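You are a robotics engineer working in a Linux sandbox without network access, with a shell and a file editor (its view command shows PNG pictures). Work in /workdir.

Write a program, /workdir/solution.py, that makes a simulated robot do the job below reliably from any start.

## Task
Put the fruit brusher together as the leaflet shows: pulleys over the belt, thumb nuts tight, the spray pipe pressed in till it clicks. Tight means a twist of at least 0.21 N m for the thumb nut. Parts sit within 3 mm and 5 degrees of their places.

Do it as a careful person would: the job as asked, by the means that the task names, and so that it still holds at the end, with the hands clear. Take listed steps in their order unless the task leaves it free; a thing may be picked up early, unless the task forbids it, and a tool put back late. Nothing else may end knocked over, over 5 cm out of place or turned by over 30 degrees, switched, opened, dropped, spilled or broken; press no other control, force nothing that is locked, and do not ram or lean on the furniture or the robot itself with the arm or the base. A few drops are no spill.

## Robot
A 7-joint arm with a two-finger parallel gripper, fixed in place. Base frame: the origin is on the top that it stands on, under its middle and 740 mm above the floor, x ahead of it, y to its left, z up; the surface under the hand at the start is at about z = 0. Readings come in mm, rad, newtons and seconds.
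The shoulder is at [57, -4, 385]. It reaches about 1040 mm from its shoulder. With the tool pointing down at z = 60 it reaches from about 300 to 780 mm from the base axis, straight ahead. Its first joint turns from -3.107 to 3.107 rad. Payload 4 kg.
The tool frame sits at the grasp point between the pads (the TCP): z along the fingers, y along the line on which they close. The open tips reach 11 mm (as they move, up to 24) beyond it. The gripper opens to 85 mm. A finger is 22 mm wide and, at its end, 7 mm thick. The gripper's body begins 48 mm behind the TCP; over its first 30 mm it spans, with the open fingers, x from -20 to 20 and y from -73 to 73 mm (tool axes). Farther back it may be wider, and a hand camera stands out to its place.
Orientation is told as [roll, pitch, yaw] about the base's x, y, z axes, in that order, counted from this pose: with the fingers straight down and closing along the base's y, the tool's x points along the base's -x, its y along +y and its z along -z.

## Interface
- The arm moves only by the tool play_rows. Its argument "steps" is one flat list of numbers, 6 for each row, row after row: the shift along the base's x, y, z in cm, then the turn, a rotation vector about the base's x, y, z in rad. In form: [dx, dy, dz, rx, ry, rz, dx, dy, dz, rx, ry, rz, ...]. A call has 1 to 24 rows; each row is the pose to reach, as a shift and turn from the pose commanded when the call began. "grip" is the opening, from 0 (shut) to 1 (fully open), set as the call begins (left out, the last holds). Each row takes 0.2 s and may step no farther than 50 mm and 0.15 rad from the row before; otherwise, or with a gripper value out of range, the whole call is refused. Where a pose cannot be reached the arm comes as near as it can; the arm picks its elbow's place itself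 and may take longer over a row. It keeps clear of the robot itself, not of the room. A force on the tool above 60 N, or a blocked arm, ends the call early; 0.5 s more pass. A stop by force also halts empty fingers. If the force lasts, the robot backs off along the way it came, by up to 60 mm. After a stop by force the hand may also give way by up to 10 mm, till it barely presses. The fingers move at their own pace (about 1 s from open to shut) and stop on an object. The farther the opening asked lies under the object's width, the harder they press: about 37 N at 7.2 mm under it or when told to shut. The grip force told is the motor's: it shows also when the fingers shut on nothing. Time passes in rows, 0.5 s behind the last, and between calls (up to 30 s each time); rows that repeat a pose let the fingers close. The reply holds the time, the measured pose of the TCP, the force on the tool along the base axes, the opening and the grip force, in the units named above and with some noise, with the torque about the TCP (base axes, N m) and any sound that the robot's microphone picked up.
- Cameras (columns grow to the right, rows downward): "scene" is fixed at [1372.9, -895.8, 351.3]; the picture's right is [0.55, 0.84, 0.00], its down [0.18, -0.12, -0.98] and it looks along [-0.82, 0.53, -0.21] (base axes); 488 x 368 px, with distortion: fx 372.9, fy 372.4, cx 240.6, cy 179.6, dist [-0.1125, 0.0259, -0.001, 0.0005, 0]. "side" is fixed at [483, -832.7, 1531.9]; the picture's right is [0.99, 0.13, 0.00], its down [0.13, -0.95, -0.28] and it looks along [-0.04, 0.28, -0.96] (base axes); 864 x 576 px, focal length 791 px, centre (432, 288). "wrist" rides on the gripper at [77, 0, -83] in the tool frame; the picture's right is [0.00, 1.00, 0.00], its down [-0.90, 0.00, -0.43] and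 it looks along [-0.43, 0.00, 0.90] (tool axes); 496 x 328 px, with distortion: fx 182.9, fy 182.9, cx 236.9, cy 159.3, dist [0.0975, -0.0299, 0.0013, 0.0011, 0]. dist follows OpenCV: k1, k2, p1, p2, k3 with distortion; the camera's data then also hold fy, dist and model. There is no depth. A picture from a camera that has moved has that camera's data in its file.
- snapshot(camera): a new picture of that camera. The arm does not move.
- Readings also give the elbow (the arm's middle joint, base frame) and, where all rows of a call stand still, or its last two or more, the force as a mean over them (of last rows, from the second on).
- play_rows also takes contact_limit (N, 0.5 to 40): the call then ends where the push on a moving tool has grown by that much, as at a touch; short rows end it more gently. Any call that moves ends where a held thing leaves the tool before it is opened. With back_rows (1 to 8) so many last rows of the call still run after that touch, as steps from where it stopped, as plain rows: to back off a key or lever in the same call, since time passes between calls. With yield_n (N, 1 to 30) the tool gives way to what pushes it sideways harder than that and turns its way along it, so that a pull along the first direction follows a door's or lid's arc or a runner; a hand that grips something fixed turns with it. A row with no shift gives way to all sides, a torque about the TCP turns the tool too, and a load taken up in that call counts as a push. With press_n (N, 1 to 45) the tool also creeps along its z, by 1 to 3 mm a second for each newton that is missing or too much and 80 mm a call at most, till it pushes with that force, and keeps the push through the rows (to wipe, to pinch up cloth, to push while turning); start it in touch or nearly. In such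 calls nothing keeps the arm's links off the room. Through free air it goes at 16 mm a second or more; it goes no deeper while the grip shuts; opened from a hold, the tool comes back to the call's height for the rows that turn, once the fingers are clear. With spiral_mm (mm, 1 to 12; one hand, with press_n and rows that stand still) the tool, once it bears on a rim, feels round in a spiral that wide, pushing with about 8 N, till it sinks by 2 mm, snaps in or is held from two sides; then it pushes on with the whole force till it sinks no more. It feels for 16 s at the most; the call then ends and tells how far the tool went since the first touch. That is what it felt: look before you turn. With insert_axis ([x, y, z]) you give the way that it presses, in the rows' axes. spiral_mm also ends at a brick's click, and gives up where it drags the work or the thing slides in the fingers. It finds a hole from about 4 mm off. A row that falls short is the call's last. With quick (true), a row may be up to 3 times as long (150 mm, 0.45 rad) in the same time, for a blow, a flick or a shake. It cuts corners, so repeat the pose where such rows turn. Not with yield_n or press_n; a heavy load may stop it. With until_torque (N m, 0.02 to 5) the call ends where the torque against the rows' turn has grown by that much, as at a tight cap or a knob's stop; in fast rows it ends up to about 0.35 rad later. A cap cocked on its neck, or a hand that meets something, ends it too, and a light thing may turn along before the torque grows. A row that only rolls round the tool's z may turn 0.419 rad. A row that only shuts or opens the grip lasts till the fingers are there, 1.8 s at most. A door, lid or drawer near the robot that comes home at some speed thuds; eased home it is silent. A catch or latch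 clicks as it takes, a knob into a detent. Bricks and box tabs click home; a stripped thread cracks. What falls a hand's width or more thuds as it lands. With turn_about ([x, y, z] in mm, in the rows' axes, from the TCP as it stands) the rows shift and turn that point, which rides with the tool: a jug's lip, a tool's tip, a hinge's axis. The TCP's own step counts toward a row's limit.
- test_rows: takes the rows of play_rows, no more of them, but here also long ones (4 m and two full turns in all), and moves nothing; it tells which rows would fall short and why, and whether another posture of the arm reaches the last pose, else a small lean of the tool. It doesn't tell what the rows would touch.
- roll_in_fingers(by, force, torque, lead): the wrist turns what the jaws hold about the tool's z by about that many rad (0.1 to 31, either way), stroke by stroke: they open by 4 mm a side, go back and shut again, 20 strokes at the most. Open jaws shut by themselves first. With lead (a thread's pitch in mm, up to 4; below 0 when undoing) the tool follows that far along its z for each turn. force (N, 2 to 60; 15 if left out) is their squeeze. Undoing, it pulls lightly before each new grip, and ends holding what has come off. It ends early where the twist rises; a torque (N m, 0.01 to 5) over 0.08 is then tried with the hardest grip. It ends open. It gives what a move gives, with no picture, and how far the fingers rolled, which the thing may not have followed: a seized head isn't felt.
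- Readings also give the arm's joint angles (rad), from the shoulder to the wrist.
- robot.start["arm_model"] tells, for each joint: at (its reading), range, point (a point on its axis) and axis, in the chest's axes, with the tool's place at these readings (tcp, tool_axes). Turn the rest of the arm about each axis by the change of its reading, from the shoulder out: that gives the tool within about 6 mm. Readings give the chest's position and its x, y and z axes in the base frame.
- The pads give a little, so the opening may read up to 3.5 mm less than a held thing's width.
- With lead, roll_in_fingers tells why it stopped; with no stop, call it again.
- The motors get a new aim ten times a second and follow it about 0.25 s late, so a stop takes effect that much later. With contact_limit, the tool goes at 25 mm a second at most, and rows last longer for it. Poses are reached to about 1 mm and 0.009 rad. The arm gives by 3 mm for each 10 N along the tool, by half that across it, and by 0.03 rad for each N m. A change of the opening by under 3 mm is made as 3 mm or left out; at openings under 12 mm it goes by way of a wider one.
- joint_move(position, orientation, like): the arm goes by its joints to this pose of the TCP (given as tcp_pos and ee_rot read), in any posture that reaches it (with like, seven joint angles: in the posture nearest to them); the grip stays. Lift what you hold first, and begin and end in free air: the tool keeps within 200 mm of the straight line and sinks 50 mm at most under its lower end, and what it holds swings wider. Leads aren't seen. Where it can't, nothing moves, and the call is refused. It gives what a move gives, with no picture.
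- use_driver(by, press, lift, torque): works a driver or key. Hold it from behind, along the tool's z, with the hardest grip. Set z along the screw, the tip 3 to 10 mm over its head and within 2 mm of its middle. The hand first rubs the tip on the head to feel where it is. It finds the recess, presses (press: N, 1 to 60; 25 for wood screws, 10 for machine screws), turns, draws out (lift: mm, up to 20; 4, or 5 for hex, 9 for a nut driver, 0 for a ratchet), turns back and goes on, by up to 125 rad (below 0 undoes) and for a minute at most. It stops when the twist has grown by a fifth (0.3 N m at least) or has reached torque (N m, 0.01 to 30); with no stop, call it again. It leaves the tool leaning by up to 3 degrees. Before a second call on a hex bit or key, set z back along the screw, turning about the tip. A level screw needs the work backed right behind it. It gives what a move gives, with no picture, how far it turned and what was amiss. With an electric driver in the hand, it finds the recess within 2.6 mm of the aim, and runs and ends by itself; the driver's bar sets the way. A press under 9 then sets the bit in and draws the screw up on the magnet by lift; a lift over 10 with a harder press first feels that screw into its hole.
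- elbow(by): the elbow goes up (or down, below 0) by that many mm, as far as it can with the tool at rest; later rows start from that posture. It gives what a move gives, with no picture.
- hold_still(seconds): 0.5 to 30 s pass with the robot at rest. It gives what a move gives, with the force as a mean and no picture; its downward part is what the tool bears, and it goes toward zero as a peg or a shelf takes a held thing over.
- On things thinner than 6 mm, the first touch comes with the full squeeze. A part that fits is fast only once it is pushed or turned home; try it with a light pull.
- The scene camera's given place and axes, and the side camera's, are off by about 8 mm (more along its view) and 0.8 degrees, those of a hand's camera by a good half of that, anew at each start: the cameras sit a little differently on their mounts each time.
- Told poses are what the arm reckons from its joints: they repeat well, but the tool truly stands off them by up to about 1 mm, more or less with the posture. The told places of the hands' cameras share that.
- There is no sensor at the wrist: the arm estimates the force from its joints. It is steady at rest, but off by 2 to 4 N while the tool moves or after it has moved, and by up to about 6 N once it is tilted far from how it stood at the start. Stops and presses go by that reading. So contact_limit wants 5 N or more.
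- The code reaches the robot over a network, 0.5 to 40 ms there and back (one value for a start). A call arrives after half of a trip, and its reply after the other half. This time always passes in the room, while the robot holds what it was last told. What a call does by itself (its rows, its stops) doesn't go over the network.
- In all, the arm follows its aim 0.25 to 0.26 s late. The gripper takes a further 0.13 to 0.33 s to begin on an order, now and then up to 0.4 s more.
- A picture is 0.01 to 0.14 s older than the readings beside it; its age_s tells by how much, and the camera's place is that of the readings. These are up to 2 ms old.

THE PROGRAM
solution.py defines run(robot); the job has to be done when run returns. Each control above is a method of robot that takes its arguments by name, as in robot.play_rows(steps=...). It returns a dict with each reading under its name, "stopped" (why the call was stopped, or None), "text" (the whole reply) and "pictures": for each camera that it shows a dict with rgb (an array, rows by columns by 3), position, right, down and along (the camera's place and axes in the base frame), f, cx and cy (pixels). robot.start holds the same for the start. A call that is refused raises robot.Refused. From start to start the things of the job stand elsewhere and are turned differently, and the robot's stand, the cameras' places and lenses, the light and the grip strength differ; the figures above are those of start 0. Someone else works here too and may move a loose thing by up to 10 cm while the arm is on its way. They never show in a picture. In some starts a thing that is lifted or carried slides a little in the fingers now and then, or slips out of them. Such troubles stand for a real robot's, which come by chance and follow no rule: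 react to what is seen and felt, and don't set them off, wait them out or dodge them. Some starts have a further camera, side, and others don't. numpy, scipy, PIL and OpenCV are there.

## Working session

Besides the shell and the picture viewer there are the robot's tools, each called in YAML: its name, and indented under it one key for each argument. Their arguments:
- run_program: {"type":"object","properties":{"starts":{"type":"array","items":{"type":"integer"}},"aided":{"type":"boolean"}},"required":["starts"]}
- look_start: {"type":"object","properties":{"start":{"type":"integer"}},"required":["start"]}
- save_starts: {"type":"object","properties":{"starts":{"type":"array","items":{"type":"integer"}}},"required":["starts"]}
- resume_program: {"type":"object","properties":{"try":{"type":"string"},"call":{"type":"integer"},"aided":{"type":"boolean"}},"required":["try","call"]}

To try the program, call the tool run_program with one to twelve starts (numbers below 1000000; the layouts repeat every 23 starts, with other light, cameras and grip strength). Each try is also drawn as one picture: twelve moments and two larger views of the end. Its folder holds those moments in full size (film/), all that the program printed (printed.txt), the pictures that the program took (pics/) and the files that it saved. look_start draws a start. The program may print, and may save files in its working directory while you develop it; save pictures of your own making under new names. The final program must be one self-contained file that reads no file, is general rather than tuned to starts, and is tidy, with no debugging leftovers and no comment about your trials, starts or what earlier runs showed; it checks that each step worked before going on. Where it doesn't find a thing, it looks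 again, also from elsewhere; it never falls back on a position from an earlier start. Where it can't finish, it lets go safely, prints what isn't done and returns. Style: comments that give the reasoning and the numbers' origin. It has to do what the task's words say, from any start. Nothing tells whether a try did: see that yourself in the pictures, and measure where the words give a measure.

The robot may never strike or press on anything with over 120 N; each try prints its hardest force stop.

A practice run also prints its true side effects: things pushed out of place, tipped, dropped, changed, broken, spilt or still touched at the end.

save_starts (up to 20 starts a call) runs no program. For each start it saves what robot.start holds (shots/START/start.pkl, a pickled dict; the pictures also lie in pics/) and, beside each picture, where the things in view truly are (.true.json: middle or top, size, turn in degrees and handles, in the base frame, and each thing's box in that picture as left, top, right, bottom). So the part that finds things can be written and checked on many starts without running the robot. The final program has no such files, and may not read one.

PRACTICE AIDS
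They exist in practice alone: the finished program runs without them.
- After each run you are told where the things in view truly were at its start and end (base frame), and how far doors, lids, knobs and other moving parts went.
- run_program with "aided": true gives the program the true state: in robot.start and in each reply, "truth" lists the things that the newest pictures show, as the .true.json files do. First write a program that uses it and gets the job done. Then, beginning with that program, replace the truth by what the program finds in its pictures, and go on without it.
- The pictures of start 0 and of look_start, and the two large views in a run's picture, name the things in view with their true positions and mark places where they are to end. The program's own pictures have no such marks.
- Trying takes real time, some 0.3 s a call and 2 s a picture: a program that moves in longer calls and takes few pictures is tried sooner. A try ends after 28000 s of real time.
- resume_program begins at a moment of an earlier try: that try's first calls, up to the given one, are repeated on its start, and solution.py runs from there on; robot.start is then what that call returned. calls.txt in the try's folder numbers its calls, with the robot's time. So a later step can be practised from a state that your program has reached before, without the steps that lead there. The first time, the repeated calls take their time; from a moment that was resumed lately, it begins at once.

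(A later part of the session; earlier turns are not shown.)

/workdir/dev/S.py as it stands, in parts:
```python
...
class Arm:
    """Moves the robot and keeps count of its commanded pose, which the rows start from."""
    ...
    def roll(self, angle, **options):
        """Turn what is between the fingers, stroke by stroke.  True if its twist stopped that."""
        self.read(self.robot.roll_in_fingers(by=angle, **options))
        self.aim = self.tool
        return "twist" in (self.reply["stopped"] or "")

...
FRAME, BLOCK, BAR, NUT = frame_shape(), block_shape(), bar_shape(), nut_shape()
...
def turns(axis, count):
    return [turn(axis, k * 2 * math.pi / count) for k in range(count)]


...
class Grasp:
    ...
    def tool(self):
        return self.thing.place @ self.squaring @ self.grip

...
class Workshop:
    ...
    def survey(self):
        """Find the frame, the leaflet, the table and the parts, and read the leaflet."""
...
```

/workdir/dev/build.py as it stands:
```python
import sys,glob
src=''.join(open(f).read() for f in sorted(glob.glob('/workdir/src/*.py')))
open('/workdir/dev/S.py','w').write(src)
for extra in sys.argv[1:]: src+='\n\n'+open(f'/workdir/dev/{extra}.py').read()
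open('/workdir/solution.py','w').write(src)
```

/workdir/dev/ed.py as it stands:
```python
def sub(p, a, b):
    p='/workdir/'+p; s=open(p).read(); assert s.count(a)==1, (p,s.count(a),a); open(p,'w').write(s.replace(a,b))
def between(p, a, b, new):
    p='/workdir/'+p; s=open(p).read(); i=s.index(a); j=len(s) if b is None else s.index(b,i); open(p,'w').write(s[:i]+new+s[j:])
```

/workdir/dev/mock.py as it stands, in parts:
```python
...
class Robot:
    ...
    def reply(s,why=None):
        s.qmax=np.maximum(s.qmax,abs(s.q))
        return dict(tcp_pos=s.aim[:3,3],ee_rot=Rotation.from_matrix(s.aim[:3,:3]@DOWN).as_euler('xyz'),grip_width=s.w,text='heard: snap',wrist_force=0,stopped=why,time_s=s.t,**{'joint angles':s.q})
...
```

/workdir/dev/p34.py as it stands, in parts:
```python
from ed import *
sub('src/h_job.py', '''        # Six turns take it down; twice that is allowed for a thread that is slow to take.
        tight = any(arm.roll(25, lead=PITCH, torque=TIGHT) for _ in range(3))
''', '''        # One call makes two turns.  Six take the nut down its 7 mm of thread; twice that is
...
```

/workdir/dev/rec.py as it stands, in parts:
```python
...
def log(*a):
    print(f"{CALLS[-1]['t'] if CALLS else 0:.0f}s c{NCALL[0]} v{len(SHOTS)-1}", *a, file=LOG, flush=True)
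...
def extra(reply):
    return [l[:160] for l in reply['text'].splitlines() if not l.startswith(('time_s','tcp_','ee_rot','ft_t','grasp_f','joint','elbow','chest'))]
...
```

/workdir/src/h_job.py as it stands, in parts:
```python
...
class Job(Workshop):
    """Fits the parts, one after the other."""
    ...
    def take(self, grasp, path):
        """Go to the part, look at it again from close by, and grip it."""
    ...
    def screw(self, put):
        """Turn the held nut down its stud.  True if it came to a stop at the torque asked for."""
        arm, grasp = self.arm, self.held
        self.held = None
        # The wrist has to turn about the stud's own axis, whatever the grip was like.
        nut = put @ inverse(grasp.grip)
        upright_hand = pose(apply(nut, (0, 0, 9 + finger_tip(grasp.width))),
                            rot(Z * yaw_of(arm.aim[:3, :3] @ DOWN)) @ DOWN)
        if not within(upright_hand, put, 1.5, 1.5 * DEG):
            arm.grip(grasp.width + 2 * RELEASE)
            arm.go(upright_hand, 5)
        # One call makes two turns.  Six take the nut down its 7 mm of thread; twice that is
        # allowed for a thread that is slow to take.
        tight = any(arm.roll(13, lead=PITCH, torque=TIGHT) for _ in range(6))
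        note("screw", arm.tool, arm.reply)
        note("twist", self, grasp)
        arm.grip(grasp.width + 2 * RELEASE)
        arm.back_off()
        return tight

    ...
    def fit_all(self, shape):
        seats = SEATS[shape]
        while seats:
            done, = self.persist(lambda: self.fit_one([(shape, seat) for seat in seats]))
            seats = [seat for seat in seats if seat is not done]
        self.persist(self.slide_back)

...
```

run_program:
  starts: [1170,303,312]
  aided: true

```text
start 1170: the program ran to its end; ended at 584 s after 144 calls; force stops 0; side effects: none; picture: runs/052_start1170/film.png
truly, at the start (base frame, mm): bearing block middle [637.0, -68.0, 15.0], turned 37.0 degrees; bearing block middle [602.0, 245.0, 15.0], turned -125.0 degrees; bearing block middle [719.0, 287.0, 15.0], turned 49.0 degrees; bearing block middle [559.0, 400.0, 15.0], turned -4.0 degrees; bearing block middle [839.0, 441.0, 15.0], turned 17.0 degrees; bearing block middle [710.0, 222.0, 15.0], turned 141.0 degrees; bearing block middle [650.0, 233.0, 15.0], turned 67.0 degrees; bearing block middle [610.0, 305.0, 15.0], turned -30.0 degrees; brush roller middle [220.0, -122.0, 33.0], turned 67.0 degrees; brush roller middle [159.0, -266.0, 33.0], turned 67.0 degrees; sponge roller middle [251.0, -51.0, 33.0], turned 67.0 degrees; sponge roller middle [190.0, -194.0, 33.0], turned 67.0 degrees; clamp bar middle [621.0, -16.0, 8.0], turned 47.0 degrees; clamp bar middle [822.0, 136.0, 8.0], turned 25.0 degrees; thumb nut middle [479.0, -209.0, 12.0], turned 93.0 degrees; thumb nut middle [374.0, -253.0, 12.0], turned -173.0 degrees
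truly, at the end (base frame, mm): bearing block middle [637.0, -68.0, 15.0], turned 37.0 degrees; bearing block middle [602.0, 245.0, 15.0], turned -125.0 degrees; bearing block middle [719.0, 287.0, 15.0], turned 49.0 degrees; bearing block middle [559.0, 400.0, 15.0], turned -4.0 degrees; bearing block middle [839.0, 441.0, 15.0], turned 17.0 degrees; bearing block middle [710.0, 222.0, 15.0], turned 141.0 degrees; bearing block middle [650.0, 233.0, 15.0], turned 67.0 degrees; bearing block middle [610.0, 305.0, 15.0], turned -30.0 degrees; brush roller middle [220.0, -122.0, 33.0], turned 67.0 degrees; brush roller middle [159.0, -266.0, 33.0], turned 67.0 degrees; sponge roller middle [251.0, -51.0, 33.0], turned 67.0 degrees; sponge roller middle [190.0, -194.0, 33.0], turned 67.0 degrees; clamp bar middle [431.0, 148.0, 83.0], turned 45.0 degrees; clamp bar middle [551.0, 29.0, 83.0], turned 45.0 degrees; thumb nut middle [431.0, 148.0, 102.0], turned 87.0 degrees; thumb nut middle [552.0, 28.0, 102.0], turned -140.0 degrees
Not fitted: brush roller (2 of 2), sponge roller (2 of 2), spray pipe (1 of 1), bearing block (8 of 8)

start 303: the program ran to its end; ended at 607 s after 156 calls; force stops 0; side effects: none; picture: runs/052_start303/film.png
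truly, at the start (base frame, mm): bearing block middle [634.0, 285.0, 15.0], turned 119.0 degrees; bearing block middle [780.0, 224.0, 15.0], turned -152.0 degrees; bearing block middle [715.0, 284.0, 15.0], turned 18.0 degrees; bearing block middle [720.0, 17.0, 15.0], turned 54.0 degrees; bearing block middle [439.0, 297.0, 15.0], turned 131.0 degrees; bearing block middle [851.0, 144.0, 15.0], turned 110.0 degrees; bearing block middle [681.0, 229.0, 15.0], turned 153.0 degrees; bearing block middle [603.0, 326.0, 15.0], turned 75.0 degrees; brush roller middle [283.0, -113.0, 33.0], turned 51.0 degrees; brush roller middle [184.0, -234.0, 33.0], turned 51.0 degrees; sponge roller middle [333.0, -53.0, 33.0], turned 51.0 degrees; sponge roller middle [233.0, -174.0, 33.0], turned 51.0 degrees; clamp bar middle [542.0, -65.0, 8.0], turned -136.0 degrees; clamp bar middle [743.0, 116.0, 8.0], turned 43.0 degrees; thumb nut middle [520.0, -175.0, 12.0], turned 130.0 degrees; thumb nut middle [411.0, -214.0, 12.0], turned 55.0 degrees
truly, at the end (base frame, mm): bearing block middle [634.0, 285.0, 15.0], turned 119.0 degrees; bearing block middle [780.0, 224.0, 15.0], turned -152.0 degrees; bearing block middle [715.0, 284.0, 15.0], turned 18.0 degrees; bearing block middle [720.0, 17.0, 15.0], turned 54.0 degrees; bearing block middle [439.0, 297.0, 15.0], turned 131.0 degrees; bearing block middle [851.0, 144.0, 15.0], turned 110.0 degrees; bearing block middle [681.0, 229.0, 15.0], turned 153.0 degrees; bearing block middle [603.0, 326.0, 15.0], turned 75.0 degrees; brush roller middle [283.0, -113.0, 33.0], turned 51.0 degrees; brush roller middle [184.0, -234.0, 33.0], turned 51.0 degrees; sponge roller middle [333.0, -53.0, 33.0], turned 51.0 degrees; sponge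 roller middle [233.0, -174.0, 33.0], turned 51.0 degrees; clamp bar middle [552.0, 27.0, 83.0], turned 45.0 degrees; clamp bar middle [431.0, 148.0, 83.0], turned 45.0 degrees; thumb nut middle [431.0, 148.0, 102.0], turned 131.0 degrees; thumb nut middle [552.0, 28.0, 102.0], turned 27.0 degrees
Not fitted: brush roller (2 of 2), sponge roller (2 of 2), spray pipe (1 of 1), bearing block (8 of 8)

start 312: the program ran to its end; ended at 584 s after 131 calls; force stops 0; side effects: none; picture: runs/052_start312/film.png
truly, at the start (base frame, mm): bearing block middle [602.0, -158.0, 15.0], turned -7.0 degrees; bearing block middle [540.0, -520.0, 15.0], turned -47.0 degrees; bearing block middle [640.0, -258.0, 15.0], turned 13.0 degrees; bearing block middle [639.0, -424.0, 15.0], turned -91.0 degrees; bearing block middle [486.0, -152.0, 15.0], turned 161.0 degrees; bearing block middle [704.0, -383.0, 15.0], turned 98.0 degrees; bearing block middle [715.0, -274.0, 15.0], turned 85.0 degrees; bearing block middle [725.0, -538.0, 15.0], turned -136.0 degrees; brush roller middle [148.0, -317.0, 33.0], turned -19.0 degrees; brush roller middle [1.0, -267.0, 33.0], turned -19.0 degrees; sponge roller middle [222.0, -342.0, 33.0], turned -19.0 degrees; sponge roller middle [75.0, -292.0, 33.0], turned -19.0 degrees; clamp bar middle [348.0, -524.0, 8.0], turned 2.0 degrees; clamp bar middle [690.0, -490.0, 8.0], turned -1.0 degrees; thumb nut middle [70.0, -485.0, 12.0], turned -71.0 degrees; thumb nut middle [180.0, -524.0, 12.0], turned -174.0 degrees
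truly, at the end (base frame, mm): bearing block middle [602.0, -158.0, 15.0], turned -7.0 degrees; bearing block middle [540.0, -520.0, 15.0], turned -47.0 degrees; bearing block middle [640.0, -258.0, 15.0], turned 13.0 degrees; bearing block middle [639.0, -424.0, 15.0], turned -91.0 degrees; bearing block middle [486.0, -152.0, 15.0], turned 161.0 degrees; bearing block middle [704.0, -383.0, 15.0], turned 98.0 degrees; bearing block middle [715.0, -274.0, 15.0], turned 85.0 degrees; bearing block middle [725.0, -538.0, 15.0], turned -136.0 degrees; brush roller middle [148.0, -317.0, 33.0], turned -19.0 degrees; brush roller middle [1.0, -267.0, 33.0], turned -19.0 degrees; sponge roller middle [222.0, -342.0, 33.0], turned -19.0 degrees; sponge roller middle [75.0, -292.0, 33.0], turned -19.0 degrees; clamp bar middle [460.0, -250.0, 83.0], turned 0.0 degrees; clamp bar middle [460.0, -419.0, 83.0], turned 0.0 degrees; thumb nut middle [460.0, -420.0, 102.0], turned -55.0 degrees; thumb nut middle [460.0, -250.0, 102.0], turned 177.0 degrees
Not fitted: brush roller (2 of 2), sponge roller (2 of 2), spray pipe (1 of 1), bearing block (8 of 8)
```

```bash
cd /workdir; for d in runs/052_*; do echo $d; awk '/PLAN thumb nut/{p=1} p' $d/log.txt | grep -v "frame\|held" | cut -c1-170; done
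```

```text
runs/052_start1170
108s c72 v26 PLAN thumb nut at [ 374.6 -252.9   15. ] up 1 r404 lean 0>0 w29.7/49  to [  0. -85.  91.] q3 -0.2
113s c75 v27   reloc thumb nut 0.91 [ 1.1  0.2  0.  -0.  -0.  -1.2]
126s c83 v28   insert 0 [-0.5 -0.2  0.2] [-2.0, -3.1, 5.5] 
126s c84 v28   screw [551.1  28.6 128.6] None ['fingers rolled: 13.003']
204s c94 v31   perched thumb nut 0.91 [ -0.7 -85.7  95.   -1.7   0.5 -25.1]
204s c94 v31 SETBACK a thumb nut does not sit right
204s c94 v31 PLAN thumb nut at [ 480.  -209.3   15.3] up 1 r469 lean 0>0 w29.7/48  to [ 0. 85. 91.] q3 0.7
209s c97 v32   reloc thumb nut 0.95 [-0.2  0.5 -0.2  0.   0.   1.3]
223s c105 v33   insert 0 [-0.4  0.1  0.6] [-3.3, -1.6, 6.2] 
223s c108 v33   screw [430.4 148.3 124.6] the twist at the wrist rose to the torque asked for ['fingers rolled: 12.13']
420s c111 v34   inspect 0.95 [-0.3  0.9 -1.6  0.6  0.2 -0.1]
420s c111 v34 PLAN thumb nut at [551.6  28.  109.9] up 1 r492 lean 0>0 w29.7/49  to [  0. -85.  91.] q3 0.2
423s c114 v35   reloc thumb nut 0.92 [-0.6  0.3  0.6  1.   1.9  0.3]
430s c119 v35   screw [551.6  28.2 128.7] None []
446s c129 v38   perched thumb nut 0.91 [ -0.6 -85.8  95.5  -1.9   0.2 -22.3]
446s c129 v38 SETBACK a thumb nut does not sit right
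446s c129 v38 PLAN thumb nut at [551.6  28.1 110.4] up 1 r492 lean 0>0 w29.7/49  to [  0. -85.  91.] q3 0.5
451s c132 v39   reloc thumb nut 0.94 [-0.8  0.4 -0.2  1.6  1.6 -1.6]
457s c139 v39   screw [551.4  28.6 123.8] the twist at the wrist rose to the torque asked for ['fingers rolled: 12.043']
579s c142 v40   inspect 0.95 [ 0.3  0.3 -0.4  0.1 -0.7 -0. ]
583s c144 v40 END Not fitted: brush roller (2 of 2), sponge roller (2 of 2), spray pipe (1 of 1), bearing block (8 of 8)
runs/052_start303
133s c83 v27 PLAN thumb nut at [ 410.5 -214.7   14.8] up 1 r411 lean 0>0 w29.7/49  to [  0. -85.  91.] q3 0.5
136s c86 v28   reloc thumb nut 0.95 [-0.  -0.2  0.2 -0.  -0.   0.8]
149s c94 v29   insert 0 [-0.7  0.2  0.3] [-0.9, 0.2, 5.1] 
149s c95 v29   screw [551.3  27.9 128.8] None ['fingers rolled: 13.003']
222s c106 v32   perched thumb nut 0.89 [ -0.1 -85.2  95.5  -0.4  -0.2 -23.2]
222s c106 v32 SETBACK a thumb nut does not sit right
222s c106 v32 PLAN thumb nut at [ 519.3 -175.    15.2] up 1 r491 lean 0>0 w29.7/48  to [ 0. 85. 91.] q3 0.8
227s c109 v33   reloc thumb nut 0.94 [ 0.3  0.1 -0.2 -0.  -0.   2.2]
240s c117 v34   insert 0 [-0.5 -0.3  0.6] [-1.8, -0.5, 6.1] 
240s c120 v34   screw [430.6 148.5 124.3] the twist at the wrist rose to the torque asked for ['fingers rolled: 11.345']
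428s c123 v35   inspect 0.83 [ 0.2 -0.1  0.1 -0.4 -0.3  0.8]
428s c123 v35 PLAN thumb nut at [550.7  27.7 110. ] up 1 r492 lean 0>0 w29.7/49  to [  0. -85.  91.] q3 0.9
435s c126 v36   reloc thumb nut 0.94 [-0.5  0.5  0.3  0.9  1.3 -0.9]
441s c131 v36   screw [550.9  27.6 128.7] None []
459s c141 v39   perched thumb nut 0.94 [ -0.3 -85.5  95.2  -1.    0.8  19.7]
459s c141 v39 SETBACK a thumb nut does not sit right
459s c141 v39 PLAN thumb nut at [550.7  27.6 109.8] up 1 r492 lean 0>1 w29.7/49  to [  0. -85.  91.] q3 0.5
462s c144 v40   reloc thumb nut 0.94 [ 0.4  0.9  0.9  2.6 -0.6  1. ]
469s c151 v40   screw [551.   28.6 123.9] the twist at the wrist rose to the torque asked for ['fingers rolled: 12.13']
604s c154 v41   inspect 0.91 [-0.1  0.4  0.3  0.7  0.   0.4]
606s c156 v41 END Not fitted: brush roller (2 of 2), sponge roller (2 of 2), spray pipe (1 of 1), bearing block (8 of 8)
runs/052_start312
99s c62 v21 PLAN thumb nut at [  70.3 -485.3   15. ] up 1 r485 lean 0>0 w29.7/49  to [  0. -85.  91.] q3 -0.8
104s c65 v22   reloc thumb nut 0.94 [ 0.3  0.5 -0.1  0.   0.  -0.5]
118s c73 v23   insert 0 [-0.3  0.2  1.2] [-0.4, 4.6, 4.8] 
118s c74 v23   screw [ 459.7 -419.7  129.8] None ['fingers rolled: 13.003']
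192s c83 v26   reloc thumb nut 0.40 [-27.4  34.3  14.8  89.2  13.9  13.9]
196s c85 v27   perched thumb nut 0.92 [ -0.2 -84.7  95.4  -0.1   0.6  19.7]
196s c85 v27 SETBACK a thumb nut does not sit right
196s c85 v27 PLAN thumb nut at [ 180.7 -524.1   14.8] up 1 r538 lean 0>0 w29.7/49  to [ 0. 85. 91.] q3 0.7
202s c88 v28   reloc thumb nut 0.95 [ 0.3 -0.3  0.1 -0.  -0.   1.3]
216s c96 v29   insert 0 [-0.6  0.4  0.6] [-1.9, 4.3, 1.6] 
216s c99 v29   screw [ 459.5 -250.2  124.1] the twist at the wrist rose to the torque asked for ['fingers rolled: 12.113']
413s c102 v30   inspect 0.98 [ 0.1  0.3 -0.2  0.1 -0.3  0.5]
413s c102 v30 PLAN thumb nut at [ 460.1 -420.2  109.8] up 1 r580 lean 0>1 w29.7/48  to [  0. -85.  91.] q3 0.3
418s c105 v31   reloc thumb nut 0.95 [-0.3 -0.3  0.1 -0.4 -0.8  0.8]
422s c108 v31   screw [ 459.1 -420.3  127.9] None []
439s c118 v34   perched thumb nut 0.96 [ -0.5 -85.1  95.6  -0.6   1.   19.6]
439s c118 v34 SETBACK a thumb nut does not sit right
439s c118 v34 PLAN thumb nut at [ 459.9 -420.4  110.1] up 1 r580 lean 0>0 w29.7/49  to [  0. -85.  91.] q3 0.6
442s c121 v35   reloc thumb nut 0.97 [ 0.1  0.7 -0.4  0.3 -0.4  1.1]
447s c126 v35   screw [ 459.3 -420.5  125.1] the twist at the wrist rose to the torque asked for ['fingers rolled: 12.008']
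581s c129 v36   inspect 0.97 [-0.2  0.4 -0.4 -0.1  0.3 -0.8]
583s c131 v36 END Not fitted: brush roller (2 of 2), sponge roller (2 of 2), spray pipe (1 of 1), bearing block (8 of 8)
```

```bash
cd /workdir/dev; python - <<'EOF'
from ed import *
sub('src/h_job.py','arm.roll(13, lead','arm.roll(25, lead')
EOF
cat > r_nut.py <<'EOF'
# development: bars and nuts alone; what each roll call tells
def _assemble(self):
    self.survey()
    self.fit_all(BAR); self.fit_all(NUT)
Job.assemble = _assemble
_roll = Arm.roll
def _roll2(self, angle, **o):
    t = _roll(self, angle, **o); log('ROLL', self.reply['time_s'], self.tool[:3, 3], extra(self.reply))
    if t:
        _roll(self, angle, **o); log('AGAIN', self.reply['time_s'], self.tool[:3, 3], extra(self.reply))
    return t
Arm.roll = _roll2
EOF
python build.py rec r_job r_nut
```

```text
(no output)
```

run_program:
  starts: [1170]
  aided: true

```text
start 1170: the program ran to its end; ended at 581 s after 111 calls; force stops 0; side effects: none; picture: runs/053_start1170/film.png
truly, at the start (base frame, mm): bearing block middle [637.0, -68.0, 15.0], turned 37.0 degrees; bearing block middle [602.0, 245.0, 15.0], turned -125.0 degrees; bearing block middle [719.0, 287.0, 15.0], turned 49.0 degrees; bearing block middle [559.0, 400.0, 15.0], turned -4.0 degrees; bearing block middle [839.0, 441.0, 15.0], turned 17.0 degrees; bearing block middle [710.0, 222.0, 15.0], turned 141.0 degrees; bearing block middle [650.0, 233.0, 15.0], turned 67.0 degrees; bearing block middle [610.0, 305.0, 15.0], turned -30.0 degrees; brush roller middle [220.0, -122.0, 33.0], turned 67.0 degrees; brush roller middle [159.0, -266.0, 33.0], turned 67.0 degrees; sponge roller middle [251.0, -51.0, 33.0], turned 67.0 degrees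; sponge roller middle [190.0, -194.0, 33.0], turned 67.0 degrees; clamp bar middle [621.0, -16.0, 8.0], turned 47.0 degrees; clamp bar middle [822.0, 136.0, 8.0], turned 25.0 degrees; thumb nut middle [479.0, -209.0, 12.0], turned 93.0 degrees; thumb nut middle [374.0, -253.0, 12.0], turned -173.0 degrees
truly, at the end (base frame, mm): bearing block middle [637.0, -68.0, 15.0], turned 37.0 degrees; bearing block middle [602.0, 245.0, 15.0], turned -125.0 degrees; bearing block middle [719.0, 287.0, 15.0], turned 49.0 degrees; bearing block middle [559.0, 400.0, 15.0], turned -4.0 degrees; bearing block middle [839.0, 441.0, 15.0], turned 17.0 degrees; bearing block middle [710.0, 222.0, 15.0], turned 141.0 degrees; bearing block middle [650.0, 233.0, 15.0], turned 67.0 degrees; bearing block middle [610.0, 305.0, 15.0], turned -30.0 degrees; brush roller middle [220.0, -122.0, 33.0], turned 67.0 degrees; brush roller middle [159.0, -266.0, 33.0], turned 67.0 degrees; sponge roller middle [251.0, -51.0, 33.0], turned 67.0 degrees; sponge roller middle [190.0, -194.0, 33.0], turned 67.0 degrees; clamp bar middle [430.0, 148.0, 83.0], turned 45.0 degrees; clamp bar middle [551.0, 29.0, 83.0], turned 45.0 degrees; thumb nut middle [431.0, 148.0, 102.0], turned 76.0 degrees; thumb nut middle [552.0, 28.0, 102.0], turned 167.0 degrees
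Not fitted: brush roller (2 of 2), sponge roller (2 of 2), spray pipe (1 of 1), bearing block (8 of 8)
```

```bash
cd /workdir; for d in runs/053_*; do echo $d; awk '/PLAN thumb nut/{p=1} p' $d/log.txt | grep -v "frame\|held" | cut -c1-470; done
```

```text
runs/053_start1170
108s c72 v26 PLAN thumb nut at [ 374.5 -252.9   15.1] up 1 r404 lean 0>0 w29.7/49  to [  0. -85.  91.] q3 -0.3
112s c75 v27   reloc thumb nut 0.95 [ 0.5  0.9 -0.1  0.  -0.   4.4]
125s c83 v28   insert 0 [-0.6 -0.4  0.9] [-1.5, -2.1, 6.1] 
125s c84 v28 ROLL 189.9 [551.7  28.2 129.6] ['wrist_force: [-1.0, -1.6, 0.6]', 'mean force: [-0.8, -1.75, -0.15]', 'grip_width: 44.8', 'fingers rolled: 16.057', 'strokes: 6']
125s c85 v28 ROLL 251.7 [551.7  28.4 126.6] ['wrist_force: [-0.6, -1.4, 0.3]', 'mean force: [-0.52, -1.12, 0.22]', 'grip_width: 44.8', 'fingers rolled: 12.566', 'strokes: 5']
125s c86 v28 ROLL 318.1 [551.3  28.5 125.4] ['wrist_force: [-1.4, -2.3, 0.4]', 'mean force: [-1.44, -2.29, 0.35]', 'grip_width: 44.8', 'fingers rolled: 9.634', 'strokes: 6', 'stopped: the twist at the wrist rose to the torque asked for']
125s c87 v28 AGAIN 330.8 [551.2  28.5 125.2] ['wrist_force: [-0.7, -2.8, 1.2]', 'mean force: [-0.72, -2.71, 1.23]', 'grip_width: 44.8', 'fingers rolled: 0.017', 'strokes: 2', 'stopped: the twist at the wrist rose to the torque asked for']
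125s c87 v28   screw [551.2  28.5 125.2] the twist at the wrist rose to the torque asked for ['fingers rolled: 0.017']
333s c90 v29   inspect 0.89 [-0.2  0.7 -1.4  0.4  0.3  0.1]
333s c90 v29 PLAN thumb nut at [ 479.9 -209.2   15.3] up 1 r469 lean 0>0 w29.7/49  to [ 0. 85. 91.] q3 0.2
336s c93 v30   reloc thumb nut 0.95 [ 0.3  0.3 -0.2 -0.  -0.   1.6]
351s c101 v31   insert 0 [0.3 0.3 0.6] [-0.7, -1.9, 5.0] 
351s c102 v31 ROLL 414.7 [430.7 148.6 130. ] ['wrist_force: [0.0, -1.6, 0.6]', 'mean force: [0.11, -1.68, -0.48]', 'grip_width: 44.8', 'fingers rolled: 16.057', 'strokes: 6']
351s c103 v31 ROLL 476.8 [431.3 148.4 127.1] ['wrist_force: [-1.4, -1.3, 0.0]', 'mean force: [-1.39, -1.35, 0.06]', 'grip_width: 44.8', 'fingers rolled: 12.566', 'strokes: 5']
351s c104 v31 ROLL 539.6 [432.1 147.8 125.4] ['wrist_force: [-0.9, -0.9, 0.3]', 'mean force: [-0.7, -0.49, 0.31]', 'grip_width: 44.8', 'fingers rolled: 12.566', 'strokes: 5']
351s c105 v31 ROLL 562.9 [432.  148.1 125.4] ['wrist_force: [-1.2, -1.8, 0.0]', 'mean force: [-1.09, -1.8, -0.04]', 'grip_width: 48.1', 'fingers rolled: 0.192', 'strokes: 2', 'stopped: the twist at the wrist rose to the torque asked for']
351s c106 v31 AGAIN 575.5 [432.  148.  125.3] ['wrist_force: [-1.0, -0.8, 0.6]', 'mean force: [-0.93, -1.07, 0.61]', 'grip_width: 44.8', 'fingers rolled: 0.0', 'strokes: 2', 'stopped: the twist at the wrist rose to the torque asked for']
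351s c106 v31   screw [432.  148.  125.3] the twist at the wrist rose to the torque asked for ['fingers rolled: 0.0']
578s c109 v32   inspect 0.91 [ 0.   0.7 -0.2  1.2 -0.  -0. ]
580s c111 v32 END Not fitted: brush roller (2 of 2), sponge roller (2 of 2), spray pipe (1 of 1), bearing block (8 of 8)
```

```bash
cd /workdir/dev; python - <<'EOF'
from ed import *
sub('src/h_job.py','''        # One call makes two turns.  Six take the nut down its 7 mm of thread; twice that is
        # allowed for a thread that is slow to take.
''','''        # A call ends after about two turns.  Six take the nut down its 7 mm of thread; twice that
        # is allowed, as the fingers may slip round it.
''')
EOF
python build.py rec r_job
```

```text
(no output)
```

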